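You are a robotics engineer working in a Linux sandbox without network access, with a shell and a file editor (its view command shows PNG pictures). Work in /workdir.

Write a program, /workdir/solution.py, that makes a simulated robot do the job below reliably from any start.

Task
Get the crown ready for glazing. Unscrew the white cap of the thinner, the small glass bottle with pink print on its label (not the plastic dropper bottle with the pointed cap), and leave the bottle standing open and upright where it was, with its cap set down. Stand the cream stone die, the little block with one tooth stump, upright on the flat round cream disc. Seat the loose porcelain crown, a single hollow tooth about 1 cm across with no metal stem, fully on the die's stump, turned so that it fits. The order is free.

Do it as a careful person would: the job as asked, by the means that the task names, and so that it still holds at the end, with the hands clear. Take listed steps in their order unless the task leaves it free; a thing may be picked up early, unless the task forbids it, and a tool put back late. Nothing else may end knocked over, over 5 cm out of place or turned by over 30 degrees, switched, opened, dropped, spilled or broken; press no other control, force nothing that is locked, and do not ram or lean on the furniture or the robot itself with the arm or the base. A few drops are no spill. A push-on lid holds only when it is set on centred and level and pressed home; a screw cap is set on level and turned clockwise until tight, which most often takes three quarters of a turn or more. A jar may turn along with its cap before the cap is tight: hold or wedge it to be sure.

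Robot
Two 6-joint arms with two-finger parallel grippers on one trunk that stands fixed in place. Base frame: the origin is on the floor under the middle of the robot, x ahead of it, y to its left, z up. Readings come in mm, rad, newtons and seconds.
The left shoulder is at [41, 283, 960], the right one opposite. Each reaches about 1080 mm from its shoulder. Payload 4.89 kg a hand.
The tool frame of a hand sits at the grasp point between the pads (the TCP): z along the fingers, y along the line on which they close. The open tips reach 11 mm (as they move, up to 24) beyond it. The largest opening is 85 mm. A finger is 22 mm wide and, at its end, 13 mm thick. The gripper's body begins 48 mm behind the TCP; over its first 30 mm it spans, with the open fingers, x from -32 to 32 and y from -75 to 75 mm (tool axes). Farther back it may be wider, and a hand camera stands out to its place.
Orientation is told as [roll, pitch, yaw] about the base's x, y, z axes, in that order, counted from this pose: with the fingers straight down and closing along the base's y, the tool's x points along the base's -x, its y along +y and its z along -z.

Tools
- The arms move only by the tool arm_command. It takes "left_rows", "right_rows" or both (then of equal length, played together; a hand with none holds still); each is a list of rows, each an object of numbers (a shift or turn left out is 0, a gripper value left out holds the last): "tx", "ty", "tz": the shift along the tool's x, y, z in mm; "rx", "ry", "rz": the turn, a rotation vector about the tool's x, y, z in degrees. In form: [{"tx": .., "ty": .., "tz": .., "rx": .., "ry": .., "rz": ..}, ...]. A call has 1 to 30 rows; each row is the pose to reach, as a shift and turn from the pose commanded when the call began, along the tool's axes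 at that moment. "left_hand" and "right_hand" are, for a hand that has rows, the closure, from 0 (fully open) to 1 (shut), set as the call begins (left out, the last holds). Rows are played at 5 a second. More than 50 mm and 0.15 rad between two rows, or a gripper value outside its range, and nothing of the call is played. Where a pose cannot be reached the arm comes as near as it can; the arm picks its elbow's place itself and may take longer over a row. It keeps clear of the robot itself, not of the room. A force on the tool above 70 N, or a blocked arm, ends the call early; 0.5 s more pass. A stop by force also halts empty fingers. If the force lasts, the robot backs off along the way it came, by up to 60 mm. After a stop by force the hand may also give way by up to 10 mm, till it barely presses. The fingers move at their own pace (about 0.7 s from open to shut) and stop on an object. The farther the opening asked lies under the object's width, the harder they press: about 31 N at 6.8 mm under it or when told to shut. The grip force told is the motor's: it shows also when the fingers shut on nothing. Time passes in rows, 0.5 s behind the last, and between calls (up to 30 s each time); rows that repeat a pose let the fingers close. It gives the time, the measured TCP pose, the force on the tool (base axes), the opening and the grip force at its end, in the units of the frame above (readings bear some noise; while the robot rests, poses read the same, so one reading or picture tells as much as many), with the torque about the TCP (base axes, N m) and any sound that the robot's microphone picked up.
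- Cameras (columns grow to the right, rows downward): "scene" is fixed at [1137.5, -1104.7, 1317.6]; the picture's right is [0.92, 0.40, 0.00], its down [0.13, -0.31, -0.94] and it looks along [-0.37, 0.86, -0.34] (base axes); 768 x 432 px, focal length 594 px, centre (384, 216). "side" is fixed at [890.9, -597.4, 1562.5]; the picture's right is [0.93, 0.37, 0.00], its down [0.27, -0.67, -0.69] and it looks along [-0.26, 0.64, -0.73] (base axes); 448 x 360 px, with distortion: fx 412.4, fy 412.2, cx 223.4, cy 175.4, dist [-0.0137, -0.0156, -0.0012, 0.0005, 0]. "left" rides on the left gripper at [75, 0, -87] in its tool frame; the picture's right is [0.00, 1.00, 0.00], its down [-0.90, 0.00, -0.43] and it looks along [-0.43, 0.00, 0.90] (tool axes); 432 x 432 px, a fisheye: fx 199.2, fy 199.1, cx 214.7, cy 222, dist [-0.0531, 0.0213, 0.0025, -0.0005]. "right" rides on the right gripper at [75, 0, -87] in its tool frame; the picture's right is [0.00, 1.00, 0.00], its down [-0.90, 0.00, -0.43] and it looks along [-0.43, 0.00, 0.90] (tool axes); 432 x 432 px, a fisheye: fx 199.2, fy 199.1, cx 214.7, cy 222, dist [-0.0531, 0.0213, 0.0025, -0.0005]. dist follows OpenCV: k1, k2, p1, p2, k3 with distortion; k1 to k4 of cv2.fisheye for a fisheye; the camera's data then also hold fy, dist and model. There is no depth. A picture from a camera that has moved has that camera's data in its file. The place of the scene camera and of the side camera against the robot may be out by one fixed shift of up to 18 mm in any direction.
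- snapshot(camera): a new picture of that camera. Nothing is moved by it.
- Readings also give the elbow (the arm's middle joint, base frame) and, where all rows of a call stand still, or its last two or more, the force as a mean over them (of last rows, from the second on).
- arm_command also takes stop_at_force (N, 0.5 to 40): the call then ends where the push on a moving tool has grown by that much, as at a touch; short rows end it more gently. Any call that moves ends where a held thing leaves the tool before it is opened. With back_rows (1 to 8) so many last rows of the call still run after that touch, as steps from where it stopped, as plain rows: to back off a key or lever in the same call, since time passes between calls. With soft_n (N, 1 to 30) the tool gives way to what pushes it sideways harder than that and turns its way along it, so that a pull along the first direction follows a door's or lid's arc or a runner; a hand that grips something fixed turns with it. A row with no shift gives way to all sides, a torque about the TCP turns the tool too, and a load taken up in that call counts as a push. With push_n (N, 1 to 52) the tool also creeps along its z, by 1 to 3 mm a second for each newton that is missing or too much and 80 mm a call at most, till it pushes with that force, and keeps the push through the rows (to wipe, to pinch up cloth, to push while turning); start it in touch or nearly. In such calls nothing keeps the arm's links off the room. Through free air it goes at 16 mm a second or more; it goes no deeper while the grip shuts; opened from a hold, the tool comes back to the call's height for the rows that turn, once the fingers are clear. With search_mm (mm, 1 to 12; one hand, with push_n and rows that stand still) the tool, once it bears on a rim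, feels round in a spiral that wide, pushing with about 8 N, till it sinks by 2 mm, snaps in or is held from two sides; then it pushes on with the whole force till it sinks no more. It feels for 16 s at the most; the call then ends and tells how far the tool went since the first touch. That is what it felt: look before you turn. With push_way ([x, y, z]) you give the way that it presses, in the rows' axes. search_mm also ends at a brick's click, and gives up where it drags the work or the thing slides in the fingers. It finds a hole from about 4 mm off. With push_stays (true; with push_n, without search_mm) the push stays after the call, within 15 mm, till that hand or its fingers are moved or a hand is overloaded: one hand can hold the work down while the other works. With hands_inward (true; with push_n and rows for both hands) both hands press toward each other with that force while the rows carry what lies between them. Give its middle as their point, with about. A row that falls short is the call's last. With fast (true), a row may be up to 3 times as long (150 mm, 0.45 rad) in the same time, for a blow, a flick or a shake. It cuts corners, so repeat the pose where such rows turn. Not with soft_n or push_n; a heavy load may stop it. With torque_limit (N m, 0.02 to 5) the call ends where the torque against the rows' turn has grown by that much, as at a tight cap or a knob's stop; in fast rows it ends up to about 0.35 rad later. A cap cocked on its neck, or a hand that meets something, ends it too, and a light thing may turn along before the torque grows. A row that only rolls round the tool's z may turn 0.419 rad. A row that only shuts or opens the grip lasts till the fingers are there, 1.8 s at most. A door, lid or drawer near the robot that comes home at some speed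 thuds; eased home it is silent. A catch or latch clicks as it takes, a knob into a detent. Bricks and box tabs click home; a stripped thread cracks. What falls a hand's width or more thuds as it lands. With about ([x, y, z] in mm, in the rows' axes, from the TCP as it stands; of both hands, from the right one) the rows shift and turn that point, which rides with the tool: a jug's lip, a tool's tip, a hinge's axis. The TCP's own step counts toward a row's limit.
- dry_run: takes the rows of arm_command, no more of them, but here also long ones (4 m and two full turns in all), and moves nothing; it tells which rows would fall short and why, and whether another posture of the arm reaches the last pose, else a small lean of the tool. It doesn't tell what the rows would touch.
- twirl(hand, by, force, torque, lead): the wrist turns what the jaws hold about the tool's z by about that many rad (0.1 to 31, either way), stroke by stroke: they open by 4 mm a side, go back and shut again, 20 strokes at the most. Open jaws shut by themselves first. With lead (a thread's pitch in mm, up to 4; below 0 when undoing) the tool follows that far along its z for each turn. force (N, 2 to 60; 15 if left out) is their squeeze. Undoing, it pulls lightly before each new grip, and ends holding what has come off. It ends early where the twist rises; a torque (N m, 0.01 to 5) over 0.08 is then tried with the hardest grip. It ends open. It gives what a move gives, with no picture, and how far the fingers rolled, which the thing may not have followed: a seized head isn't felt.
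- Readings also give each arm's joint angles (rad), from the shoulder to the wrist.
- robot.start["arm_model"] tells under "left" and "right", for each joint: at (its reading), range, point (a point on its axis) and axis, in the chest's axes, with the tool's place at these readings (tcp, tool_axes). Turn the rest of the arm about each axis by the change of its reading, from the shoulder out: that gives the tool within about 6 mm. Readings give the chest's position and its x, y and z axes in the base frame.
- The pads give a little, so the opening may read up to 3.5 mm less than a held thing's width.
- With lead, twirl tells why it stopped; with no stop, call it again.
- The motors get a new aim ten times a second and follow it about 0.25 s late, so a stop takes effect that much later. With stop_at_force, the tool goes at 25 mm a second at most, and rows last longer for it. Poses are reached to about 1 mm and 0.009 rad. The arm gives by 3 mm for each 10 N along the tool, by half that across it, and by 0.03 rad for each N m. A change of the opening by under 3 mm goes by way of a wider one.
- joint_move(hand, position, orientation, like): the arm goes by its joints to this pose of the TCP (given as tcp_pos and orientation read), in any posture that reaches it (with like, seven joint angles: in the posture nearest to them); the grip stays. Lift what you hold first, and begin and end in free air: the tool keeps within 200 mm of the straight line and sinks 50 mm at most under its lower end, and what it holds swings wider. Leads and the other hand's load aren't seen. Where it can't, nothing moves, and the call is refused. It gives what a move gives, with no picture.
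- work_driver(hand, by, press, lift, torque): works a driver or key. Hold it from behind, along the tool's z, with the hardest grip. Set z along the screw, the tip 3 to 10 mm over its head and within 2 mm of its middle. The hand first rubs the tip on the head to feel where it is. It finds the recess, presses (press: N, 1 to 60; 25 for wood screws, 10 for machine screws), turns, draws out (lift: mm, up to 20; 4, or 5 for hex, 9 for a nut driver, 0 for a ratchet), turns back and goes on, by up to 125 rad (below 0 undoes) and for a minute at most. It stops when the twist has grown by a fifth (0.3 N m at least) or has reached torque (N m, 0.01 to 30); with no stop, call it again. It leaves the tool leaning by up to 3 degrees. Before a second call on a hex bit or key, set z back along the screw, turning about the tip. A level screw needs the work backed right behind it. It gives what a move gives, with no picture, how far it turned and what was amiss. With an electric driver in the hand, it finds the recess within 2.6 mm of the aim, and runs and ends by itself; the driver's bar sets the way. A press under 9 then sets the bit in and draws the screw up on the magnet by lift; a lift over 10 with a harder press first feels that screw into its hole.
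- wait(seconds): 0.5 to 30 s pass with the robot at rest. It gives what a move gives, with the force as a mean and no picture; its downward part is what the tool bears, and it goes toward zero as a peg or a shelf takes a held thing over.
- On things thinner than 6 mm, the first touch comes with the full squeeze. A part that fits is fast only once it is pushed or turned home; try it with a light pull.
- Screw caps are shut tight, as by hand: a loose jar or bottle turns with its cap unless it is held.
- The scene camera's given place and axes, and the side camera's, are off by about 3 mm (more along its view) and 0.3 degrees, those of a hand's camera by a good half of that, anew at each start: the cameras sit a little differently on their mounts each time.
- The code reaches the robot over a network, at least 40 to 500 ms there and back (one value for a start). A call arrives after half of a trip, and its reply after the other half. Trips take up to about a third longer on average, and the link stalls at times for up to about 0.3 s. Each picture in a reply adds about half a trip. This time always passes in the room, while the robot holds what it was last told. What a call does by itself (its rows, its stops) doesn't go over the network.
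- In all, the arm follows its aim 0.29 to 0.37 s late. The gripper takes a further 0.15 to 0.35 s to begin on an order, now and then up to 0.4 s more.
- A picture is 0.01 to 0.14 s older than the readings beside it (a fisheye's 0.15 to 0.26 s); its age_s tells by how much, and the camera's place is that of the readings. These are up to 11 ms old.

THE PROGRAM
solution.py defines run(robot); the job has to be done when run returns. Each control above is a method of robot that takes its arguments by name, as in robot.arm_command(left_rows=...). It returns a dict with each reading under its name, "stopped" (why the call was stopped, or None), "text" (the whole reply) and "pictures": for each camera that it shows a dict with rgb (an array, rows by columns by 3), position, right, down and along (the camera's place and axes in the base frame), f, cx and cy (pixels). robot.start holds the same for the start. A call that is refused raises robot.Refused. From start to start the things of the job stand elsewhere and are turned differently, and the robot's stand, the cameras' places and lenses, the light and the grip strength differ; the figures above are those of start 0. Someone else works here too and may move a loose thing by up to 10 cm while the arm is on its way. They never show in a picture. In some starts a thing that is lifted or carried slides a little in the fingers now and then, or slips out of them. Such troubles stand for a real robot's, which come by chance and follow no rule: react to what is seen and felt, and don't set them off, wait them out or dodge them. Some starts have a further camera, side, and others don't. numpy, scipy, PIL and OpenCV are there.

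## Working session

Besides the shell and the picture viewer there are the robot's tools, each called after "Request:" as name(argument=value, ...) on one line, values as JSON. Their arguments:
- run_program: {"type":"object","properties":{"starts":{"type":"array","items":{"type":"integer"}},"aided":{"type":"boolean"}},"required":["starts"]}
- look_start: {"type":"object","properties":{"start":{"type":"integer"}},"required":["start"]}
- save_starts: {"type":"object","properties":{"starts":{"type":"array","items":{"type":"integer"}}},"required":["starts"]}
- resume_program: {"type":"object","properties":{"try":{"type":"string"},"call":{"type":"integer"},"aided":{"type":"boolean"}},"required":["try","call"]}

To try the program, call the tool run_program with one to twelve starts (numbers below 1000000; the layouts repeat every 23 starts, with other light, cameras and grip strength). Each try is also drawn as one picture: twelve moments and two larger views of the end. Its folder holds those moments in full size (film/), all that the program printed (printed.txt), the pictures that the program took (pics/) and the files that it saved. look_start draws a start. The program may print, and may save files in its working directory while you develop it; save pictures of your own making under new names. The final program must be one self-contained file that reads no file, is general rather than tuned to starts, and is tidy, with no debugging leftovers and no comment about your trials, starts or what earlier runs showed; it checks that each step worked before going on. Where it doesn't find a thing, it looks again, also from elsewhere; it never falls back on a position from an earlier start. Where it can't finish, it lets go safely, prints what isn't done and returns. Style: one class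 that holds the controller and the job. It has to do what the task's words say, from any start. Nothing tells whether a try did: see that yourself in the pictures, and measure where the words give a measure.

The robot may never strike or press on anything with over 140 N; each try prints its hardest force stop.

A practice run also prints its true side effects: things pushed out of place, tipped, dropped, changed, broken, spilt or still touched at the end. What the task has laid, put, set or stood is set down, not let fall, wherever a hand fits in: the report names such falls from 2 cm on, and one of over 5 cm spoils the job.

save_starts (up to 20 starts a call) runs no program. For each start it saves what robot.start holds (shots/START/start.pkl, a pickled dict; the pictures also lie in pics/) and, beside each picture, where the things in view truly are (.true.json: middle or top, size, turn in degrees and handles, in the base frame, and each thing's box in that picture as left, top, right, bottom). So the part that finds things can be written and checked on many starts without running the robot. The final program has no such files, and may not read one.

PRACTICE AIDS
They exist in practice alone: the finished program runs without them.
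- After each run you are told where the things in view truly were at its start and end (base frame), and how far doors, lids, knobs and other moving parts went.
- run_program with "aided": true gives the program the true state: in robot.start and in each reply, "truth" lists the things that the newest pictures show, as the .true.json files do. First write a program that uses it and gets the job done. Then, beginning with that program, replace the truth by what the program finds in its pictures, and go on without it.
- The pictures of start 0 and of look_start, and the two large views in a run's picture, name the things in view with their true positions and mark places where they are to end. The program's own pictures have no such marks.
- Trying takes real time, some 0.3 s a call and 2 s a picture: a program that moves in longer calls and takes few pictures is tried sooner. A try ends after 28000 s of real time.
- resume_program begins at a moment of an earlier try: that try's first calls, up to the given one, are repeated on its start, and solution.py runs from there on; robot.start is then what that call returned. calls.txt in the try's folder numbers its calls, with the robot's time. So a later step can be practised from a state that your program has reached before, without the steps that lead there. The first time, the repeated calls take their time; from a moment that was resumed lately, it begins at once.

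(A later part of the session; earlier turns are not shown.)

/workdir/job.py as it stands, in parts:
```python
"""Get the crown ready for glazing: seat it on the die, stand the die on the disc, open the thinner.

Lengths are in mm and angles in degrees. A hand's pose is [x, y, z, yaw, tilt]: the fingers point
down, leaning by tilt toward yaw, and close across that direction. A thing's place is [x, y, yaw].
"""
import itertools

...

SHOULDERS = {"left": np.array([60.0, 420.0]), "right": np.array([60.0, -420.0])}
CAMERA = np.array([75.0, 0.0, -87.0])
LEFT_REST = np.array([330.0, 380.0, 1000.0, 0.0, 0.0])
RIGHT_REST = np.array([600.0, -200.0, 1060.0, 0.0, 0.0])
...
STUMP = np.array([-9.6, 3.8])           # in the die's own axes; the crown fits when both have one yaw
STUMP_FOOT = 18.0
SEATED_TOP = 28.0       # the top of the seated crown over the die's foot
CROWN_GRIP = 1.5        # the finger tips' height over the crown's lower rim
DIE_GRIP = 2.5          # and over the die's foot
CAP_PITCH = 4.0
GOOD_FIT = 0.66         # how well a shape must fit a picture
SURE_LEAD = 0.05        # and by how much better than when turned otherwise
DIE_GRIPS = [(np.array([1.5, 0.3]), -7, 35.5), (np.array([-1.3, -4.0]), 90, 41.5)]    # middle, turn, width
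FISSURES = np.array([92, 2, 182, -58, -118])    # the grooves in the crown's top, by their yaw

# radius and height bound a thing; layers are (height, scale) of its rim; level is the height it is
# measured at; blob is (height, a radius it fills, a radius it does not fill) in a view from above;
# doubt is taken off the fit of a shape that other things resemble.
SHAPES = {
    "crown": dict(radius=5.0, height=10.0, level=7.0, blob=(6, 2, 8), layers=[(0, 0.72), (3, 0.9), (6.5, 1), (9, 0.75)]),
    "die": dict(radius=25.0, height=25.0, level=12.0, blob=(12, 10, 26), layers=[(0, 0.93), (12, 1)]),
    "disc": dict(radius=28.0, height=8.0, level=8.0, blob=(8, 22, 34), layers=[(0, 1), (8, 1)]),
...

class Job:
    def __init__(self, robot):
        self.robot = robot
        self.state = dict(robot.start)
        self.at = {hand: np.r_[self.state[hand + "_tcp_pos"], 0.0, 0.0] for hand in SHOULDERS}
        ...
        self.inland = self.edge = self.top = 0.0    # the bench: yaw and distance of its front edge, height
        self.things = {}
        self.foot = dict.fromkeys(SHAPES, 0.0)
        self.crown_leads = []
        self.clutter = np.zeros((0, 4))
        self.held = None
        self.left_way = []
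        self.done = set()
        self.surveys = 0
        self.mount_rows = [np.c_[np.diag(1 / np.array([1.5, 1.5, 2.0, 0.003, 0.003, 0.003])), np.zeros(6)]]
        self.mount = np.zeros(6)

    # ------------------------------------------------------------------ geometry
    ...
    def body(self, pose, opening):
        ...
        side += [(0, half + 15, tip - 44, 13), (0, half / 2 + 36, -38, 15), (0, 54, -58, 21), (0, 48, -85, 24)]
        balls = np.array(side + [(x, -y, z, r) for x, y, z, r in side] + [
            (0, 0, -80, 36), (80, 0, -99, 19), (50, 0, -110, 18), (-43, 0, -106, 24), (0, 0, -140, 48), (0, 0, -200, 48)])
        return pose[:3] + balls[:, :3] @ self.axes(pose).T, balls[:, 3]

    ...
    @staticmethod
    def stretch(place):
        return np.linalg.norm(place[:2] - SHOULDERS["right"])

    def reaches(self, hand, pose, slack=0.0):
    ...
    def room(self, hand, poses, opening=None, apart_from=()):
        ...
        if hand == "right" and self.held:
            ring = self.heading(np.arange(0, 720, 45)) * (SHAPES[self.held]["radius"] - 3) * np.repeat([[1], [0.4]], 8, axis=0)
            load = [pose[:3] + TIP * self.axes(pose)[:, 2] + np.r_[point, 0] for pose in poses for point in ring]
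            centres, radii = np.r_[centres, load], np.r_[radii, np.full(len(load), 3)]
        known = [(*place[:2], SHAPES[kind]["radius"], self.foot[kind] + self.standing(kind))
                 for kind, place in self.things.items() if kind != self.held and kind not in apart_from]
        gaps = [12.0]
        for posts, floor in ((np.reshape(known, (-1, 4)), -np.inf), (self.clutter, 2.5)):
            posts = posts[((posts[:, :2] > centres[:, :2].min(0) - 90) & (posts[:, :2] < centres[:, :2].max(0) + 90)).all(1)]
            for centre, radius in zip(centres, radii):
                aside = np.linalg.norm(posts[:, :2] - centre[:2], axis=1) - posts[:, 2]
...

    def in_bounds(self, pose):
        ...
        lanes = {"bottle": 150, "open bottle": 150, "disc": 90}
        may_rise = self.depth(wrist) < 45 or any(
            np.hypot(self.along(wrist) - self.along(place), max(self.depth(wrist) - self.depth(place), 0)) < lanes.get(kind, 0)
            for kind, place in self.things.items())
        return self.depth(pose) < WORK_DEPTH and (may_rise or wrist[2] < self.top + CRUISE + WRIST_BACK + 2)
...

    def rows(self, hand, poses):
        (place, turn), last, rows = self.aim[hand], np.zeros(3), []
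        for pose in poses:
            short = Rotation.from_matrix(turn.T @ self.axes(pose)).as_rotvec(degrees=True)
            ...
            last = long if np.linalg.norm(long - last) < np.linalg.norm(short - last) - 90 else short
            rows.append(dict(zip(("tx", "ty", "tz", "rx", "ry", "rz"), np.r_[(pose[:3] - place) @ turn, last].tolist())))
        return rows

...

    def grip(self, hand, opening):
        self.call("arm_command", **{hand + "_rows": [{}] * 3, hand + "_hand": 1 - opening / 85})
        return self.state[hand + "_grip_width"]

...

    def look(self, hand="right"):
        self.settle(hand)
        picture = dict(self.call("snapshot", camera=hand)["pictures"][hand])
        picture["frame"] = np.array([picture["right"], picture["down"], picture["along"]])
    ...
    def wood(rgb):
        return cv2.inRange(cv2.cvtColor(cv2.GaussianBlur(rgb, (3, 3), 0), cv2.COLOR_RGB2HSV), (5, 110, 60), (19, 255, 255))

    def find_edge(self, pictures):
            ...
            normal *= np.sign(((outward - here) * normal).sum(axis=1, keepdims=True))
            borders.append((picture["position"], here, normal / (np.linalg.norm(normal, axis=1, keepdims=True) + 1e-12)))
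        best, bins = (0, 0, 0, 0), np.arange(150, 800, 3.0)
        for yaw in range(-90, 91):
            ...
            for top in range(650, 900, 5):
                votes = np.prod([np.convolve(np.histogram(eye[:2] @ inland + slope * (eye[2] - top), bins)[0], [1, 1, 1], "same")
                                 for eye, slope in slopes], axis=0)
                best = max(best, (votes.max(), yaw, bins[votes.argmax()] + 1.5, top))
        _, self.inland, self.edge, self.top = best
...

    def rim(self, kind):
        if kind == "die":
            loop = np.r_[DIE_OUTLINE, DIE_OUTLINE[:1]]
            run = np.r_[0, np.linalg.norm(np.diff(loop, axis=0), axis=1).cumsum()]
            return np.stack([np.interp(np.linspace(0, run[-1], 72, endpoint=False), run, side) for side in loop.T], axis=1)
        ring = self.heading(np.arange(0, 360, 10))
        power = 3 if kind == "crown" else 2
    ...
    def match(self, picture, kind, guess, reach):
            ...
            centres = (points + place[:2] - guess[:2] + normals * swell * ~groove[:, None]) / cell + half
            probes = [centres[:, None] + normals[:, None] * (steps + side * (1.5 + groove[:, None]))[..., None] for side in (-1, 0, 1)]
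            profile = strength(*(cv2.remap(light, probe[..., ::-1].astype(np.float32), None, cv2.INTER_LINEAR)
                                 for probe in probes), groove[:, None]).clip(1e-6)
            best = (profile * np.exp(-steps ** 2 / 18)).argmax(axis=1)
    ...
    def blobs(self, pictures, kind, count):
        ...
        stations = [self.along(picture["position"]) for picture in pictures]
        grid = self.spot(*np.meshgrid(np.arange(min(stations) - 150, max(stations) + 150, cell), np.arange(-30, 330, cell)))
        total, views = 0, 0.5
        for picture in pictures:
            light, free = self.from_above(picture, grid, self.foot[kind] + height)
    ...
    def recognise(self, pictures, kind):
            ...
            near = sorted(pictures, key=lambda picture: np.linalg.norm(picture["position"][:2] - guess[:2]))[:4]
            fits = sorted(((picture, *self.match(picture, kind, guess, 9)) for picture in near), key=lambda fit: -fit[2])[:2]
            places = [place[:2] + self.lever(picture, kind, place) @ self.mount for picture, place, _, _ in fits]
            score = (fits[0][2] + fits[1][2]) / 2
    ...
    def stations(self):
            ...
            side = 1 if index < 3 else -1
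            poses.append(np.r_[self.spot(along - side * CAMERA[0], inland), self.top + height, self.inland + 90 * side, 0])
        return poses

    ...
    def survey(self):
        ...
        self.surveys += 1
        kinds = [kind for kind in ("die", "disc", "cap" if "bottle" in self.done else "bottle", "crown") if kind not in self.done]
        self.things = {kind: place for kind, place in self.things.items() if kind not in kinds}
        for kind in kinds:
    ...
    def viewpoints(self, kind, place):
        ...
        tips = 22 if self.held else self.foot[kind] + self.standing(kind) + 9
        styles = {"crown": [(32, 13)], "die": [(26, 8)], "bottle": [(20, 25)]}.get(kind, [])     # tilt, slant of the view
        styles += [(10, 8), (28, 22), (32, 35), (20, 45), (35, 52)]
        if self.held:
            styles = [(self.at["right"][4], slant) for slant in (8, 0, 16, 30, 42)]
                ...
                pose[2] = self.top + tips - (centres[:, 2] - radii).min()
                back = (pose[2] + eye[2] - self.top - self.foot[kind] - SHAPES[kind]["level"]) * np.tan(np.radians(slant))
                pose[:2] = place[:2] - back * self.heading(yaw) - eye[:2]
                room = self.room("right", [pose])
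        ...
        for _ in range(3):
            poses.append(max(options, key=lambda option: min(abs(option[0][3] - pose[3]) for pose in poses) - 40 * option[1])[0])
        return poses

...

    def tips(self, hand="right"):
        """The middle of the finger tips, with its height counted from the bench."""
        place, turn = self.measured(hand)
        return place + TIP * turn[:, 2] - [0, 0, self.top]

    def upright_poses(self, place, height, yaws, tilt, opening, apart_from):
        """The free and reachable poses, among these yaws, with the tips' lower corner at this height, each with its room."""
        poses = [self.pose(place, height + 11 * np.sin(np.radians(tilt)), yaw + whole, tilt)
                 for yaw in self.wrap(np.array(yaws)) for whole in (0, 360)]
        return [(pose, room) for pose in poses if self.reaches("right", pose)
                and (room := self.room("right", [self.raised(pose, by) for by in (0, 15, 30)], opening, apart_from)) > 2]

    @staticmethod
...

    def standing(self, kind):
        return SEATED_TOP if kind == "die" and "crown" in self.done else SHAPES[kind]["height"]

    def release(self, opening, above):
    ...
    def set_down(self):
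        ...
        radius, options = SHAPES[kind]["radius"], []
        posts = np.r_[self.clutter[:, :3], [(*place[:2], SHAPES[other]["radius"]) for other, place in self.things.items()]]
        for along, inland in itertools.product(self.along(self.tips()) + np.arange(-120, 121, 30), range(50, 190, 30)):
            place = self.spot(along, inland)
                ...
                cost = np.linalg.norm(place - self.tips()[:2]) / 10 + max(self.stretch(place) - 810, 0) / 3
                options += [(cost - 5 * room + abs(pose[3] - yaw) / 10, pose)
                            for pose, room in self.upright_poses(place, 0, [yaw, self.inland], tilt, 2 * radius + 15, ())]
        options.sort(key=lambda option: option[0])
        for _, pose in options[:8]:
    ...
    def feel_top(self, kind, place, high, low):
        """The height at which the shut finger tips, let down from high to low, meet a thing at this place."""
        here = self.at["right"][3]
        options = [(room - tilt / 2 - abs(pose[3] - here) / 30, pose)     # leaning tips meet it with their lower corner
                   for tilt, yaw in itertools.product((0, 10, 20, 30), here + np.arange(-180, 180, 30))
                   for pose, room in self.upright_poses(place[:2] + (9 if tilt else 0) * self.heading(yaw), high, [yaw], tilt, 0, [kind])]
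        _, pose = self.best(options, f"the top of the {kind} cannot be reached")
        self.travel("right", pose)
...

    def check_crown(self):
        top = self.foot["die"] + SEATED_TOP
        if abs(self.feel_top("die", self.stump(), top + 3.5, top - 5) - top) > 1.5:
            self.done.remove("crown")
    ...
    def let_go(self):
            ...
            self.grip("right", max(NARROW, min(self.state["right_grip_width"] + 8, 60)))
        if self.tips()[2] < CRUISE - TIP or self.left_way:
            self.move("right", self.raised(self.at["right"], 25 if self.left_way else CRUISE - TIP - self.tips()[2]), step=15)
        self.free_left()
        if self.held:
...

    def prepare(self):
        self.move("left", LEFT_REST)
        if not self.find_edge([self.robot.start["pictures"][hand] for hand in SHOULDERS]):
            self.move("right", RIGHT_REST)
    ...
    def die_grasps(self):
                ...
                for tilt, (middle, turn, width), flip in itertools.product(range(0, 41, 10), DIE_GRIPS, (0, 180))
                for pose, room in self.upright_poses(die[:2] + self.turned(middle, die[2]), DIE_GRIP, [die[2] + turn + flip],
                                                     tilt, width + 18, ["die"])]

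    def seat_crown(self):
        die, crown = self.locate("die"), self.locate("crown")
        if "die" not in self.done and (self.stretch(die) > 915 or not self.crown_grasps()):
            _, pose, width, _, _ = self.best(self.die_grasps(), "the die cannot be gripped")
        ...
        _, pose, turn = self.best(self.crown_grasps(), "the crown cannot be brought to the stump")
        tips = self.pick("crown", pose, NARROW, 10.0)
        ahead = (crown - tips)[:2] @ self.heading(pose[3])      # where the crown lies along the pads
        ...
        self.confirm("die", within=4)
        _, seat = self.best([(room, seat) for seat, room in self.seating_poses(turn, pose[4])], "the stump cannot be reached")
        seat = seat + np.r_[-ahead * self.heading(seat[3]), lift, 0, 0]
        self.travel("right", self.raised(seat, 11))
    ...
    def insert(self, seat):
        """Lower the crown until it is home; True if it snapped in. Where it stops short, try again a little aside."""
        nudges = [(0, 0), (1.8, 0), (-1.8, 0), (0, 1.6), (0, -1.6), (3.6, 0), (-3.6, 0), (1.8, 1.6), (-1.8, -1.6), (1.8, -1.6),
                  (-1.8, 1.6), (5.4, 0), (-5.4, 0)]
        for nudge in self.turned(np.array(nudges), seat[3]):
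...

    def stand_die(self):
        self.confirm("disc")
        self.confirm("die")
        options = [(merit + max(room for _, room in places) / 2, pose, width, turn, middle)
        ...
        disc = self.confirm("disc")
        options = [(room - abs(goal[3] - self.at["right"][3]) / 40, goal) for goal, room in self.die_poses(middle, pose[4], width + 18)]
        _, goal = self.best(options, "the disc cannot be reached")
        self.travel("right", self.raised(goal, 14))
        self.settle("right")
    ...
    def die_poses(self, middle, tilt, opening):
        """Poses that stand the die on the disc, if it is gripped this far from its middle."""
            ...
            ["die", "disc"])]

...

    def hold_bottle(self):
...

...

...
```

```bash
cd /workdir; cat > tidy.py <<'EOF'
s=open('job_v3.py').read()
def rep(a,b,n=1):
    global s
    assert s.count(a)==n,(a,s.count(a))
    s=s.replace(a,b)
rep('''"""Get the crown ready for glazing: seat it on the die, stand the die on the disc, open the thinner.

''','''"""Get the crown ready for glazing: seat it on the die, stand the die on the disc, open the thinner.

The right hand's camera overlooks the bench and then measures each thing from close by. The right
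hand does the handling; the left one holds the bottle while its cap is turned.

''')
rep('''SHOULDERS = {"left": np.array([60.0, 420.0]), "right": np.array([60.0, -420.0])}
CAMERA = np.array([75.0, 0.0, -87.0])
''','''SHOULDERS = {"left": np.array([60.0, 420.0]), "right": np.array([60.0, -420.0])}    # where reach is counted from
CAMERA = np.array([75.0, 0.0, -87.0])   # in the tool's axes
''')
rep('''STUMP_FOOT = 18.0
SEATED_TOP = 28.0       # the top of the seated crown over the die's foot
''','''STUMP_FOOT = 18.0       # the seated crown's lower rim over the die's foot
SEATED_TOP = 28.0       # and its top
''')
rep('''CAP_PITCH = 4.0
GOOD_FIT = 0.66         # how well a shape must fit a picture
SURE_LEAD = 0.05        # and by how much better than when turned otherwise
DIE_GRIPS = [(np.array([1.5, 0.3]), -7, 35.5), (np.array([-1.3, -4.0]), 90, 41.5)]    # middle, turn, width
FISSURES = np.array([92, 2, 182, -58, -118])    # the grooves in the crown's top, by their yaw
''','''DIE_GRIPS = [(np.array([1.5, 0.3]), -7, 35.5), (np.array([-1.3, -4.0]), 90, 41.5)]    # middle, turn, width
FISSURES = np.array([92, 2, 182, -58, -118])    # the grooves in the crown's top, by their yaw
CROWN_WIDTH, CAP_WIDTH, BOTTLE_WIDTH = 10.0, 18.5, 24.5     # as the shut fingers read them
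CAP_PITCH = 4.0
GOOD_FIT = 0.66         # how well a shape must fit a picture
SURE_LEAD = 0.05        # and by how much better than when turned otherwise
''')
rep('self.pick("crown", pose, NARROW, 10.0)','self.pick("crown", pose, NARROW, CROWN_WIDTH)')
rep('- 24.5) > 3','- BOTTLE_WIDTH) > 3')
rep('- 18.5) > 2.5','- CAP_WIDTH) > 2.5')
rep('[1], NARROW, 18.5)','[1], NARROW, CAP_WIDTH)')
rep('''blob=(6, 2, 8), layers=''','''blob=(6, 2, 8),
                  layers=''')
rep('''class Job:
    def __init__''','''class Job:
    """The controller and the job. A step that goes wrong raises RuntimeError and is tried again."""

    def __init__''')
rep('''        self.things = {}
        self.foot = dict.fromkeys(SHAPES, 0.0)
        self.crown_leads = []
        self.clutter = np.zeros((0, 4))
        self.held = None
        self.left_way = []
        self.done = set()
        self.surveys = 0
        self.mount_rows = [np.c_[np.diag(1 / np.array([1.5, 1.5, 2.0, 0.003, 0.003, 0.003])), np.zeros(6)]]
        self.mount = np.zeros(6)
''','''        self.things = {}                            # the last known place of each thing
        self.foot = dict.fromkeys(SHAPES, 0.0)      # how high over the bench it stands
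        self.crown_leads = []                       # further blobs that may be the crown
        self.clutter = np.zeros((0, 4))             # all else, as posts: x, y, radius, height
        self.held = None                            # what the right hand holds
        self.left_way = []                          # the way the left hand has come to the bottle
        self.done = set()
        self.surveys = 0
        self.mount = np.zeros(6)                    # the right camera's error of place and aim, and the equations for it
        self.mount_rows = [np.c_[np.diag(1 / np.array([1.5, 1.5, 2.0, 0.003, 0.003, 0.003])), np.zeros(6)]]
''')
rep('''        balls = np.array(side + [(x, -y, z, r) for x, y, z, r in side] + [
            (0, 0, -80, 36), (80, 0, -99, 19), (50, 0, -110, 18), (-43, 0, -106, 24), (0, 0, -140, 48), (0, 0, -200, 48)])
''','''        middle = [(0, 0, -80, 36), (80, 0, -99, 19), (50, 0, -110, 18), (-43, 0, -106, 24),
                  (0, 0, -140, 48), (0, 0, -200, 48)]
        balls = np.array(side + [(x, -y, z, r) for x, y, z, r in side] + middle)
''')
rep('''    def stretch(place):
''','''    def stretch(place):
        """How far the right arm must reach for this place."""
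''')
rep('''            ring = self.heading(np.arange(0, 720, 45)) * (SHAPES[self.held]["radius"] - 3) * np.repeat([[1], [0.4]], 8, axis=0)
            load = [pose[:3] + TIP * self.axes(pose)[:, 2] + np.r_[point, 0] for pose in poses for point in ring]
''','''            ring = self.heading(np.arange(0, 360, 45)) * (SHAPES[self.held]["radius"] - 3)
            load = [pose[:3] + TIP * self.axes(pose)[:, 2] + np.r_[point, 0]
                    for pose in poses for point in (*ring, *0.4 * ring)]
''')
rep('''        gaps = [12.0]
''','''        gaps, low, high = [12.0], centres[:, :2].min(axis=0) - 90, centres[:, :2].max(axis=0) + 90
''')
rep('''            posts = posts[((posts[:, :2] > centres[:, :2].min(0) - 90) & (posts[:, :2] < centres[:, :2].max(0) + 90)).all(1)]
''','''            posts = posts[((posts[:, :2] > low) & (posts[:, :2] < high)).all(axis=1)]
''')
rep('''        may_rise = self.depth(wrist) < 45 or any(
            np.hypot(self.along(wrist) - self.along(place), max(self.depth(wrist) - self.depth(place), 0)) < lanes.get(kind, 0)
''','''        along, depth = self.along(wrist), self.depth(wrist)
        may_rise = depth < 45 or any(
            np.hypot(along - self.along(place), max(depth - self.depth(place), 0)) < lanes.get(kind, 0)
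''')
rep('''    def rows(self, hand, poses):
''','''    def rows(self, hand, poses):
        """The poses as rows of an arm command."""
''')
rep('''            rows.append(dict(zip(("tx", "ty", "tz", "rx", "ry", "rz"), np.r_[(pose[:3] - place) @ turn, last].tolist())))
''','''            row = np.r_[(pose[:3] - place) @ turn, last]
            rows.append(dict(zip(("tx", "ty", "tz", "rx", "ry", "rz"), row.tolist())))
''')
rep('''    def grip(self, hand, opening):
''','''    def grip(self, hand, opening):
        """Set the fingers' opening; gives the one they reach."""
''')
rep('''    def look(self, hand="right"):
''','''    def look(self, hand="right"):
        """A picture from the resting hand, with its brightness and a mask of what the hand does not hide."""
''')
rep('''        return cv2.inRange(cv2.cvtColor(cv2.GaussianBlur(rgb, (3, 3), 0), cv2.COLOR_RGB2HSV), (5, 110, 60), (19, 255, 255))
''','''        hsv = cv2.cvtColor(cv2.GaussianBlur(rgb, (3, 3), 0), cv2.COLOR_RGB2HSV)
        return cv2.inRange(hsv, (5, 110, 60), (19, 255, 255))
''')
rep('''            borders.append((picture["position"], here, normal / (np.linalg.norm(normal, axis=1, keepdims=True) + 1e-12)))
''','''            normal /= np.linalg.norm(normal, axis=1, keepdims=True) + 1e-12
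            borders.append((picture["position"], here, normal))
''')
rep('''                votes = np.prod([np.convolve(np.histogram(eye[:2] @ inland + slope * (eye[2] - top), bins)[0], [1, 1, 1], "same")
                                 for eye, slope in slopes], axis=0)
''','''                counts = [np.histogram(eye[:2] @ inland + slope * (eye[2] - top), bins)[0] for eye, slope in slopes]
                votes = np.prod([np.convolve(count, [1, 1, 1], "same") for count in counts], axis=0)
''')
rep('''    def rim(self, kind):
''','''    def rim(self, kind):
        """Points round a thing's outline, in its own axes."""
''')
rep('''            return np.stack([np.interp(np.linspace(0, run[-1], 72, endpoint=False), run, side) for side in loop.T], axis=1)
''','''            even = np.linspace(0, run[-1], 72, endpoint=False)
            return np.stack([np.interp(even, run, side) for side in loop.T], axis=1)
''')
rep('''            probes = [centres[:, None] + normals[:, None] * (steps + side * (1.5 + groove[:, None]))[..., None] for side in (-1, 0, 1)]
''','''            probes = [centres[:, None] + normals[:, None] * (steps + side * (1.5 + groove[:, None]))[..., None]
                      for side in (-1, 0, 1)]
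''')
rep('''        grid = self.spot(*np.meshgrid(np.arange(min(stations) - 150, max(stations) + 150, cell), np.arange(-30, 330, cell)))
''','''        grid = self.spot(*np.meshgrid(np.arange(min(stations) - 150, max(stations) + 150, cell),
                                      np.arange(-30, WORK_DEPTH + outer, cell)))
''')
rep('''            fits = sorted(((picture, *self.match(picture, kind, guess, 9)) for picture in near), key=lambda fit: -fit[2])[:2]
''','''            fits = [(picture, *self.match(picture, kind, guess, 9)) for picture in near]
            fits = sorted(fits, key=lambda fit: -fit[2])[:2]
''')
rep('''            poses.append(np.r_[self.spot(along - side * CAMERA[0], inland), self.top + height, self.inland + 90 * side, 0])
''','''            place = self.spot(along - side * CAMERA[0], inland)
            poses.append(np.r_[place, self.top + height, self.inland + 90 * side, 0])
''')
rep('''        kinds = [kind for kind in ("die", "disc", "cap" if "bottle" in self.done else "bottle", "crown") if kind not in self.done]
''','''        thinner = "cap" if "bottle" in self.done else "bottle"
        kinds = [kind for kind in ("die", "disc", thinner, "crown") if kind not in self.done]
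''')
rep('''        styles = {"crown": [(32, 13)], "die": [(26, 8)], "bottle": [(20, 25)]}.get(kind, [])     # tilt, slant of the view
        styles += [(10, 8), (28, 22), (32, 35), (20, 45), (35, 52)]
''','''        level = self.top + self.foot[kind] + SHAPES[kind]["level"]
        styles = {"crown": [(32, 13)], "die": [(26, 8)], "bottle": [(20, 25)]}.get(kind, [])
        styles += [(10, 8), (28, 22), (32, 35), (20, 45), (35, 52)]     # the hand's tilt and the slant of the view
''')
rep('''                back = (pose[2] + eye[2] - self.top - self.foot[kind] - SHAPES[kind]["level"]) * np.tan(np.radians(slant))
''','''                back = (pose[2] + eye[2] - level) * np.tan(np.radians(slant))
''')
rep('''            poses.append(max(options, key=lambda option: min(abs(option[0][3] - pose[3]) for pose in poses) - 40 * option[1])[0])
''','''            merits = [min(abs(spare[3] - pose[3]) for pose in poses) - 40 * cost for spare, cost in options]
            poses.append(options[np.argmax(merits)][0])
''')
rep('''    def tips(self, hand="right"):
        """The middle of the finger tips, with its height counted from the bench."""
        place, turn = self.measured(hand)
''','''    def tips(self):
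        """The middle of the right finger tips, with its height counted from the bench."""
        place, turn = self.measured("right")
''')
rep('''        """The free and reachable poses, among these yaws, with the tips' lower corner at this height, each with its room."""
''','''        """The free poses in reach, at these yaws, with the tips' lower corner at this height; each with its room."""
''')
rep('''        return [(pose, room) for pose in poses if self.reaches("right", pose)
                and (room := self.room("right", [self.raised(pose, by) for by in (0, 15, 30)], opening, apart_from)) > 2]
''','''        options = [(pose, self.room("right", [self.raised(pose, by) for by in (0, 15, 30)], opening, apart_from))
                   for pose in poses if self.reaches("right", pose)]
        return [(pose, room) for pose, room in options if room > 2]
''')
rep('''    def standing(self, kind):
''','''    def standing(self, kind):
        """A thing's height as it is now."""
''')
rep('''        posts = np.r_[self.clutter[:, :3], [(*place[:2], SHAPES[other]["radius"]) for other, place in self.things.items()]]
''','''        known = [(*place[:2], SHAPES[other]["radius"]) for other, place in self.things.items()]
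        posts = np.r_[self.clutter[:, :3], known]
''')
rep('''                options += [(cost - 5 * room + abs(pose[3] - yaw) / 10, pose)
                            for pose, room in self.upright_poses(place, 0, [yaw, self.inland], tilt, 2 * radius + 15, ())]
''','''                poses = self.upright_poses(place, 0, [yaw, self.inland], tilt, 2 * radius + 15, ())
                options += [(cost - 5 * room + abs(pose[3] - yaw) / 10, pose) for pose, room in poses]
''')
rep('''        here = self.at["right"][3]
        options = [(room - tilt / 2 - abs(pose[3] - here) / 30, pose)     # leaning tips meet it with their lower corner
                   for tilt, yaw in itertools.product((0, 10, 20, 30), here + np.arange(-180, 180, 30))
                   for pose, room in self.upright_poses(place[:2] + (9 if tilt else 0) * self.heading(yaw), high, [yaw], tilt, 0, [kind])]
''','''        here, options = self.at["right"][3], []
        for tilt, yaw in itertools.product((0, 10, 20, 30), here + np.arange(-180, 180, 30)):
            middle = place[:2] + (9 if tilt else 0) * self.heading(yaw)     # leaning tips touch with their lower corner
            options += [(room - tilt / 2 - abs(pose[3] - here) / 30, pose)
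                        for pose, room in self.upright_poses(middle, high, [yaw], tilt, 0, [kind])]
''')
rep('''    def check_crown(self):
''','''    def check_crown(self):
        """Feel whether the crown's top is as high as when it is fully seated."""
''')
rep('''        if self.tips()[2] < CRUISE - TIP or self.left_way:
            self.move("right", self.raised(self.at["right"], 25 if self.left_way else CRUISE - TIP - self.tips()[2]), step=15)
''','''        rise = 25 if self.left_way else CRUISE - TIP - self.tips()[2]
        if rise > 0:
            self.move("right", self.raised(self.at["right"], rise), step=15)
''')
rep('''    def prepare(self):
''','''    def prepare(self):
        """Put the left hand aside, find the bench and overlook it."""
''')
rep('''                for pose, room in self.upright_poses(die[:2] + self.turned(middle, die[2]), DIE_GRIP, [die[2] + turn + flip],
                                                     tilt, width + 18, ["die"])]
''','''                for pose, room in self.upright_poses(die[:2] + self.turned(middle, die[2]), DIE_GRIP,
                                                     [die[2] + turn + flip], tilt, width + 18, ["die"])]
''')
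rep('''    def seat_crown(self):
''','''    def seat_crown(self):
        """Turn the crown to match the die and press it on the stump. An awkwardly placed die is shifted first."""
''')
rep('''        _, seat = self.best([(room, seat) for seat, room in self.seating_poses(turn, pose[4])], "the stump cannot be reached")
''','''        options = [(room, seat) for seat, room in self.seating_poses(turn, pose[4])]
        _, seat = self.best(options, "the stump cannot be reached")
''')
rep('''(-3.6, 0), (1.8, 1.6), (-1.8, -1.6), (1.8, -1.6),
                  (-1.8, 1.6), (5.4, 0), (-5.4, 0)]''','''(-3.6, 0),
                  (1.8, 1.6), (-1.8, -1.6), (1.8, -1.6), (-1.8, 1.6), (5.4, 0), (-5.4, 0)]''')
rep('''    def stand_die(self):
''','''    def stand_die(self):
        """Carry the die to the disc; then see that the disc is under it and feel that the crown is still on."""
''')
rep('''        options = [(room - abs(goal[3] - self.at["right"][3]) / 40, goal) for goal, room in self.die_poses(middle, pose[4], width + 18)]
''','''        options = [(room - abs(goal[3] - self.at["right"][3]) / 40, goal)
                   for goal, room in self.die_poses(middle, pose[4], width + 18)]
''')
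rep('''        return [option for yaw in range(-180, 180, 20) for option in self.upright_poses(
            self.things["disc"][:2] + self.turned(middle, yaw), SHAPES["disc"]["height"] + DIE_GRIP, [yaw], tilt, opening,
            ["die", "disc"])]
''','''        disc, height = self.things["disc"][:2], SHAPES["disc"]["height"] + DIE_GRIP
        return [option for yaw in range(-180, 180, 20) for option in self.upright_poses(
            disc + self.turned(middle, yaw), height, [yaw], tilt, opening, ["die", "disc"])]
''')
rep('''            yaws = [yaw for yaw in range(side + 145, side + 216, 5) if self.reaches("right", self.pose(place, 75, yaw, tilt))]
''','''            yaws = [yaw for yaw in range(side + 145, side + 216, 5)
                    if self.reaches("right", self.pose(place, 75, yaw, tilt))]
''')
rep('''    def hold_bottle(self):
''','''    def hold_bottle(self):
        """Bring the left hand in from the side and hold the bottle on the bench. Gives the plan for the strokes."""
''')
rep('''    def lay_cap(self):
''','''    def lay_cap(self):
        """Set the cap down beside the bottle, and see that it lies there."""
''')
rep('''    def work(self):
''','''    def work(self):
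        """Go through the steps, up to four times each, and tell what is left undone."""
''')
open('job.py','w').write(s)
EOF
python tidy.py && awk 'length>120{print FNR": "length": "$0}' job.py; wc -l job.py; python -u fake.py 2 8 22 | cut -c1-330
```

```text
77: 121:         self.mount = np.zeros(6)                    # the right camera's error of place and aim, and the equations for it
1083 job.py
2  {'crown': [45.0, 0.0], 'die': [-4.0, 0.0], 'cap': (18, 45, 90, -100)} lamp {'left': (69, 'open_thinner', [763.0, 161.0, 852.0]), 'right': (21, 'stand_die', [678.0, 184.0, 816.0])} arms (54, 'open_thinner') t 226 calls 147 pics 25 cpu 12
8  {'crown': [45.0, 0.0], 'die': [-35.0, 0.0], 'cap': (12, 75, 110, -70)} lamp {'left': (70, 'open_thinner', [710.0, 102.0, 855.0]), 'right': (34, 'seat_crown', [736.0, 71.0, 806.0])} arms (47, 'open_thinner') t 227 calls 147 pics 25 cpu 15
22  {'crown': [135.0, 0.0], 'die': [-46.0, 0.0], 'cap': (12, 35, 100, -110)} lamp {'left': (76, 'open_thinner', [734.0, 197.0, 853.0]), 'right': (29, 'stand_die', [634.0, 214.0, 814.0])} arms (47, 'open_thinner') t 250 calls 150 pics 25 cpu 18
```

```bash
cd /workdir && sed -n 1,330p job.py
```

```text
"""Get the crown ready for glazing: seat it on the die, stand the die on the disc, open the thinner.

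The right hand's camera overlooks the bench and then measures each thing from close by. The right
hand does the handling; the left one holds the bottle while its cap is turned.

Lengths are in mm and angles in degrees. A hand's pose is [x, y, z, yaw, tilt]: the fingers point
down, leaning by tilt toward yaw, and close across that direction. A thing's place is [x, y, yaw].
"""
import itertools

import cv2
import numpy as np
from scipy.spatial.transform import Rotation

SHOULDERS = {"left": np.array([60.0, 420.0]), "right": np.array([60.0, -420.0])}    # where reach is counted from
CAMERA = np.array([75.0, 0.0, -87.0])   # in the tool's axes
LEFT_REST = np.array([330.0, 380.0, 1000.0, 0.0, 0.0])
RIGHT_REST = np.array([600.0, -200.0, 1060.0, 0.0, 0.0])
WRIST_BACK = 242.0      # from the TCP to the middle of the wrist
WRIST_REACH = 897.0     # from the shoulder to the wrist, seen from above
TIP = 24.0              # from the TCP to the tips of nearly shut fingers
NARROW = 28.0           # the right hand's usual opening
CRUISE = 54.0           # the TCP's height over the bench: clears low things and stays under the lamp
WORK_DEPTH = 258.0      # how far in from the bench's edge a hand goes: dark tools at the back are hard to see

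DIE_OUTLINE = np.array([
    (-20.8, -16), (-10, -15.7), (-5, -16.3), (1, -17.7), (8, -18.2), (16.5, -19), (16.5, -16), (18.5, -15),
    (18.5, -10), (19.5, -4.5), (16.7, -1), (16, 4.5), (14.5, 9), (12.8, 13), (10, 13.3), (7, 17), (2.5, 18.3),
    (-2, 16.3), (-6, 16), (-10, 15), (-13, 15.5), (-13.5, 13), (-17, 9.5), (-18, 5.5), (-21.5, 2.5), (-22, -1),
    (-21, -5.5), (-21.5, -8), (-20, -11)])
STUMP = np.array([-9.6, 3.8])           # in the die's own axes; the crown fits when both have one yaw
STUMP_FOOT = 18.0       # the seated crown's lower rim over the die's foot
SEATED_TOP = 28.0       # and its top
CROWN_GRIP = 1.5        # the finger tips' height over the crown's lower rim
DIE_GRIP = 2.5          # and over the die's foot
DIE_GRIPS = [(np.array([1.5, 0.3]), -7, 35.5), (np.array([-1.3, -4.0]), 90, 41.5)]    # middle, turn, width
FISSURES = np.array([92, 2, 182, -58, -118])    # the grooves in the crown's top, by their yaw
CROWN_WIDTH, CAP_WIDTH, BOTTLE_WIDTH = 10.0, 18.5, 24.5     # as the shut fingers read them
CAP_PITCH = 4.0
GOOD_FIT = 0.66         # how well a shape must fit a picture
SURE_LEAD = 0.05        # and by how much better than when turned otherwise

# radius and height bound a thing; layers are (height, scale) of its rim; level is the height it is
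# measured at; blob is (height, a radius it fills, a radius it does not fill) in a view from above;
# doubt is taken off the fit of a shape that other things resemble.
SHAPES = {
    "crown": dict(radius=5.0, height=10.0, level=7.0, blob=(6, 2, 8),
                  layers=[(0, 0.72), (3, 0.9), (6.5, 1), (9, 0.75)]),
    "die": dict(radius=25.0, height=25.0, level=12.0, blob=(12, 10, 26), layers=[(0, 0.93), (12, 1)]),
    "disc": dict(radius=28.0, height=8.0, level=8.0, blob=(8, 22, 34), layers=[(0, 1), (8, 1)]),
    "bottle": dict(radius=12.5, height=67.0, level=50.0, blob=(66, 6, 16),
                   layers=[(3, 1), (10, 1), (17, 1), (24, 1), (31, 1), (38, 1), (44, 1), (66.5, 0.76)]),
    "open bottle": dict(radius=12.5, height=64.0, level=50.0,
                        layers=[(3, 1), (10, 1), (17, 1), (24, 1), (31, 1), (38, 1), (44, 1), (48, 0.9)]),
    "cap": dict(radius=9.5, height=14.0, level=14.0, blob=(14, 6, 14), layers=[(0, 1), (14, 1)], doubt=0.15),
}


class Job:
    """The controller and the job. A step that goes wrong raises RuntimeError and is tried again."""

    def __init__(self, robot):
        self.robot = robot
        self.state = dict(robot.start)
        self.at = {hand: np.r_[self.state[hand + "_tcp_pos"], 0.0, 0.0] for hand in SHOULDERS}
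        self.aim = {hand: self.measured(hand) for hand in SHOULDERS}    # what rows are counted from
        self.rests = dict.fromkeys(SHOULDERS, 0)
        self.inland = self.edge = self.top = 0.0    # the bench: yaw and distance of its front edge, height
        self.things = {}                            # the last known place of each thing
        self.foot = dict.fromkeys(SHAPES, 0.0)      # how high over the bench it stands
        self.crown_leads = []                       # further blobs that may be the crown
        self.clutter = np.zeros((0, 4))             # all else, as posts: x, y, radius, height
        self.held = None                            # what the right hand holds
        self.left_way = []                          # the way the left hand has come to the bottle
        self.done = set()
        self.surveys = 0
        self.mount = np.zeros(6)                    # the right camera's error of place and aim, and the equations for it
        self.mount_rows = [np.c_[np.diag(1 / np.array([1.5, 1.5, 2.0, 0.003, 0.003, 0.003])), np.zeros(6)]]

    # ------------------------------------------------------------------ geometry

    @staticmethod
    def heading(yaw):
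        return np.stack([np.cos(np.radians(yaw)), np.sin(np.radians(yaw))], axis=-1)

    @staticmethod
    def bearing(offset):
        return np.degrees(np.arctan2(offset[1], offset[0]))

    @staticmethod
    def wrap(angle):
        return (angle + 180) % 360 - 180

    def turned(self, points, yaw):
        return points @ self.heading(np.array([yaw, yaw + 90]))

    @staticmethod
    def axes(pose):
        return Rotation.from_euler("ZY", [pose[3], -pose[4]], degrees=True).as_matrix() * [-1, 1, -1]

    def pose(self, place, height, yaw, tilt, beyond=TIP):
        """The pose that puts the point `beyond` the TCP at this place and height over the bench."""
        pose = np.r_[place[:2], self.top + height, yaw, tilt]
        pose[:3] -= beyond * self.axes(pose)[:, 2]
        return pose

    @staticmethod
    def raised(pose, by):
        return pose + [0, 0, by, 0, 0]

    def spot(self, along, inland):
        """A point given along the bench's front edge and inland from it."""
        return (np.multiply.outer(along, self.heading(self.inland - 90))
                + np.multiply.outer(self.edge + inland, self.heading(self.inland)))

    def along(self, place):
        return place[:2] @ self.heading(self.inland - 90)

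    def depth(self, place):
        return place[:2] @ self.heading(self.inland) - self.edge

    # ------------------------------------------------------------------ planning

    def body(self, pose, opening):
        """The hand as balls: centres and radii."""
        tip, half = np.interp(opening, [20, 43, 85], [TIP, 22, 11]), opening / 2
        side = [(x, half + 6.5, tip - back, 7) for x in (-5, 5) for back in (7, 18, 29)]
        side += [(0, half + 15, tip - 44, 13), (0, half / 2 + 36, -38, 15), (0, 54, -58, 21), (0, 48, -85, 24)]
        middle = [(0, 0, -80, 36), (80, 0, -99, 19), (50, 0, -110, 18), (-43, 0, -106, 24),
                  (0, 0, -140, 48), (0, 0, -200, 48)]
        balls = np.array(side + [(x, -y, z, r) for x, y, z, r in side] + middle)
        return pose[:3] + balls[:, :3] @ self.axes(pose).T, balls[:, 3]

    def wrist(self, pose):
        return pose[:3] - WRIST_BACK * self.axes(pose)[:, 2]

    @staticmethod
    def stretch(place):
        """How far the right arm must reach for this place."""
        return np.linalg.norm(place[:2] - SHOULDERS["right"])

    def reaches(self, hand, pose, slack=0.0):
        offset = self.wrist(pose)[:2] - SHOULDERS[hand]
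        return np.linalg.norm(offset) < WRIST_REACH + slack and abs(pose[3] - self.bearing(offset) + 10) < 162 + slack

    def room(self, hand, poses, opening=None, apart_from=()):
        """The least gap, up to 12 mm, between the hand with its load and what stands on the bench."""
        opening = self.state[hand + "_grip_width"] if opening is None else opening
        centres, radii = map(np.concatenate, zip(*(self.body(pose, opening) for pose in poses)))
        if hand == "right" and self.held:
            ring = self.heading(np.arange(0, 360, 45)) * (SHAPES[self.held]["radius"] - 3)
            load = [pose[:3] + TIP * self.axes(pose)[:, 2] + np.r_[point, 0]
                    for pose in poses for point in (*ring, *0.4 * ring)]
            centres, radii = np.r_[centres, load], np.r_[radii, np.full(len(load), 3)]
        known = [(*place[:2], SHAPES[kind]["radius"], self.foot[kind] + self.standing(kind))
                 for kind, place in self.things.items() if kind != self.held and kind not in apart_from]
        gaps, low, high = [12.0], centres[:, :2].min(axis=0) - 90, centres[:, :2].max(axis=0) + 90
        for posts, floor in ((np.reshape(known, (-1, 4)), -np.inf), (self.clutter, 2.5)):
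            posts = posts[((posts[:, :2] > low) & (posts[:, :2] < high)).all(axis=1)]
            for centre, radius in zip(centres, radii):
                aside = np.linalg.norm(posts[:, :2] - centre[:2], axis=1) - posts[:, 2]
                gap = np.hypot(aside.clip(0), (centre[2] - self.top - posts[:, 3]).clip(0)).min(initial=99) - radius
                gaps.append(max(gap, floor + gap / 100))
        return min(gaps)

    def in_bounds(self, pose):
        """Whether the hand keeps to the front of the bench and under the lamp.
        The wrist may rise at the bench's edge, and in lanes from there to the bottle and the disc."""
        wrist = self.wrist(pose)
        lanes = {"bottle": 150, "open bottle": 150, "disc": 90}
        along, depth = self.along(wrist), self.depth(wrist)
        may_rise = depth < 45 or any(
            np.hypot(along - self.along(place), max(depth - self.depth(place), 0)) < lanes.get(kind, 0)
            for kind, place in self.things.items())
        return self.depth(pose) < WORK_DEPTH and (may_rise or wrist[2] < self.top + CRUISE + WRIST_BACK + 2)

    @staticmethod
    def spread(corners, step=40.0):
        """Rows through the corners, slowing at the start and the end of each leg."""
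        poses = []
        for a, b in zip(corners, corners[1:]):
            size = max(np.linalg.norm((b - a)[:3]) / step, np.linalg.norm((b - a)[3:]) / 7.5)
            share = np.linspace(0, 1, int(size * 1.25) + 2)[1:]
            poses += list(a + np.outer(share - np.sin(2 * np.pi * share) / (8 * np.pi), b - a))
        return poses

    def routes(self, start, goal):
        """Ways from start to goal: straight across if that is free, else round by the bench's edge."""
        def lifted(pose, least):
            return np.r_[pose[:2], max(pose[2], least), pose[3:]]

        def gate(pose, like, shift):
            return np.r_[self.spot(self.along(pose) + shift, -30), like[2:]]

        for least in (min(start[2], goal[2]), self.top + CRUISE, self.top + 110):
            first, last = lifted(start, least), lifted(goal, least)
            yield [first, last, goal]
            yield [first, np.r_[first[:2], last[2:]], last, goal]
            yield [first, np.r_[last[:2], first[2:]], last, goal]
            for out, back in itertools.product((0, -130, 130), repeat=2):
                yield [first, gate(first, first, out), gate(last, last, back), last, goal]

    # ------------------------------------------------------------------ motion

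    def call(self, name, **arguments):
        reply = getattr(self.robot, name)(**arguments)
        self.state.update(reply)
        return reply

    def measured(self, hand):
        turn = Rotation.from_euler("xyz", self.state[hand + "_orientation"]).as_matrix() * [-1, 1, -1]
        return np.array(self.state[hand + "_tcp_pos"], float), turn

    def rows(self, hand, poses):
        """The poses as rows of an arm command."""
        (place, turn), last, rows = self.aim[hand], np.zeros(3), []
        for pose in poses:
            short = Rotation.from_matrix(turn.T @ self.axes(pose)).as_rotvec(degrees=True)
            long = short * (1 - 360 / max(np.linalg.norm(short), 1))
            last = long if np.linalg.norm(long - last) < np.linalg.norm(short - last) - 90 else short
            row = np.r_[(pose[:3] - place) @ turn, last]
            rows.append(dict(zip(("tx", "ty", "tz", "rx", "ry", "rz"), row.tolist())))
        return rows

    def take_reading(self, hand):
        """Go on from where the hand is, after it has been stopped or has given way."""
        place, turn = self.aim[hand] = self.measured(hand)
        yaw = self.at[hand][3] + self.wrap(self.bearing([turn[1, 1], -turn[0, 1]]) - self.at[hand][3])
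        self.at[hand], self.rests[hand] = np.r_[place, yaw, self.bearing(-turn[2, ::-2])], 0

    def has_slipped(self):
        return self.held and self.state["right_grip_width"] < SHAPES[self.held]["radius"]

    def check_hold(self, hand):
        if hand == "right" and self.has_slipped():
            raise RuntimeError(f"the {self.held} has slipped from the fingers")

    def play(self, hand, poses, **options):
        """Play the poses; False if the arm stopped or fell short."""
        for first in range(0, len(poses), 30):
            part = poses[first:first + 30]
            self.check_hold(hand)
            reply = self.call("arm_command", **{hand + "_rows": self.rows(hand, part)}, **options)
            place, turn = self.measured(hand)
            self.at[hand] = min(part, key=lambda pose: np.linalg.norm(pose[:3] - place)
                                + 100 * np.linalg.norm(self.axes(pose) - turn))
            self.check_hold(hand)
            if (reply["stopped"] or np.linalg.norm(place - part[-1][:3]) > 12
                    or Rotation.from_matrix(turn.T @ self.axes(part[-1])).magnitude() > 0.06):
                self.take_reading(hand)
                return False
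            self.at[hand], self.aim[hand] = part[-1], (part[-1][:3], self.axes(part[-1]))
        return True

    def move(self, hand, *corners, step=40.0, **options):
        if not self.play(hand, self.spread([self.at[hand], *corners], step), **options):
            raise RuntimeError(f"the {hand} arm was stopped on its way ({self.state['stopped']})")

    def feel(self, hand, goal, force=3.0, step=1.5):
        """Creep toward the goal; True if something was met."""
        count = int(np.linalg.norm((goal - self.at[hand])[:3]) / step) + 1
        return not self.play(hand, list(np.linspace(self.at[hand], goal, count + 1)[1:]), stop_at_force=force)

    def can_follow(self, hand, poses):
        rows = self.rows(hand, poses[::-(len(poses) // 30 + 1)][::-1])
        return "every row is in reach" in self.robot.dry_run(**{hand + "_rows": rows})["text"]

    def try_travel(self, hand, goal):
        """Take the hand to the goal by the first free way that the arm can follow; False if there is none."""
        wanted = min(self.room(hand, [self.at[hand]]), self.room(hand, [goal]), 7.0) - 0.5
        tight = []
        for corners in self.routes(self.at[hand], goal):
            corners = [b for a, b in zip([self.at[hand]] + corners, corners) if np.abs(b - a).max() > 0.01]
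            if not corners:
                return True
            poses = self.spread([self.at[hand], *corners], 20)
            if not all(self.in_bounds(pose) and self.reaches(hand, pose, slack=8) for pose in poses):
                continue
            room = self.room(hand, poses)
            if room < wanted:
                tight.append((room, corners, poses))
            elif self.can_follow(hand, poses):
                self.move(hand, *corners)
                return True
        for room, corners, poses in sorted(tight, key=lambda way: -way[0]):
            if room > 2 and self.can_follow(hand, poses):
                self.move(hand, *corners)
                return True
        return False

    def travel(self, hand, goal):
        if not self.try_travel(hand, goal):
            raise RuntimeError(f"there is no free way for the {hand} hand")

    def settle(self, hand):
        """Let the hand come to rest in free air, and average its small misses into the aim."""
        for _ in range(5):
            before = self.measured(hand)[0]
            self.call("wait", seconds=0.5)
            if np.linalg.norm(self.measured(hand)[0] - before) < 0.25:
                break
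        self.rests[hand] = min(self.rests[hand] + 1, 5)
        (place, turn), (aim, aimed) = self.measured(hand), self.aim[hand]
        self.aim[hand] = aim + (place - aim) / self.rests[hand], turn if self.rests[hand] == 1 else aimed

    def grip(self, hand, opening):
        """Set the fingers' opening; gives the one they reach."""
        self.call("arm_command", **{hand + "_rows": [{}] * 3, hand + "_hand": 1 - opening / 85})
        return self.state[hand + "_grip_width"]

    # ------------------------------------------------------------------ pictures

    def look(self, hand="right"):
        """A picture from the resting hand, with its brightness and a mask of what the hand does not hide."""
        self.settle(hand)
        picture = dict(self.call("snapshot", camera=hand)["pictures"][hand])
        picture["frame"] = np.array([picture["right"], picture["down"], picture["along"]])
        picture["light"] = picture["rgb"][..., 1:].mean(axis=2).astype(np.float32)
        free = cv2.circle(np.zeros(picture["light"].shape, np.uint8), (216, 216), 205, 1, -1)
        for centre, radius in zip(*self.body(self.at[hand], self.state[hand + "_grip_width"])):
            offset = centre - picture["position"]
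            if offset @ picture["along"] > 30:
                size = picture["f"] * (radius + 2) / np.linalg.norm(offset)
                cv2.circle(free, self.pixels(picture, centre).astype(int).tolist(), int(size), 0, -1)
        picture["free"] = free
        return picture

    @staticmethod
    def pixels(picture, points):
        local = (points - picture["position"]) @ picture["frame"].T
```

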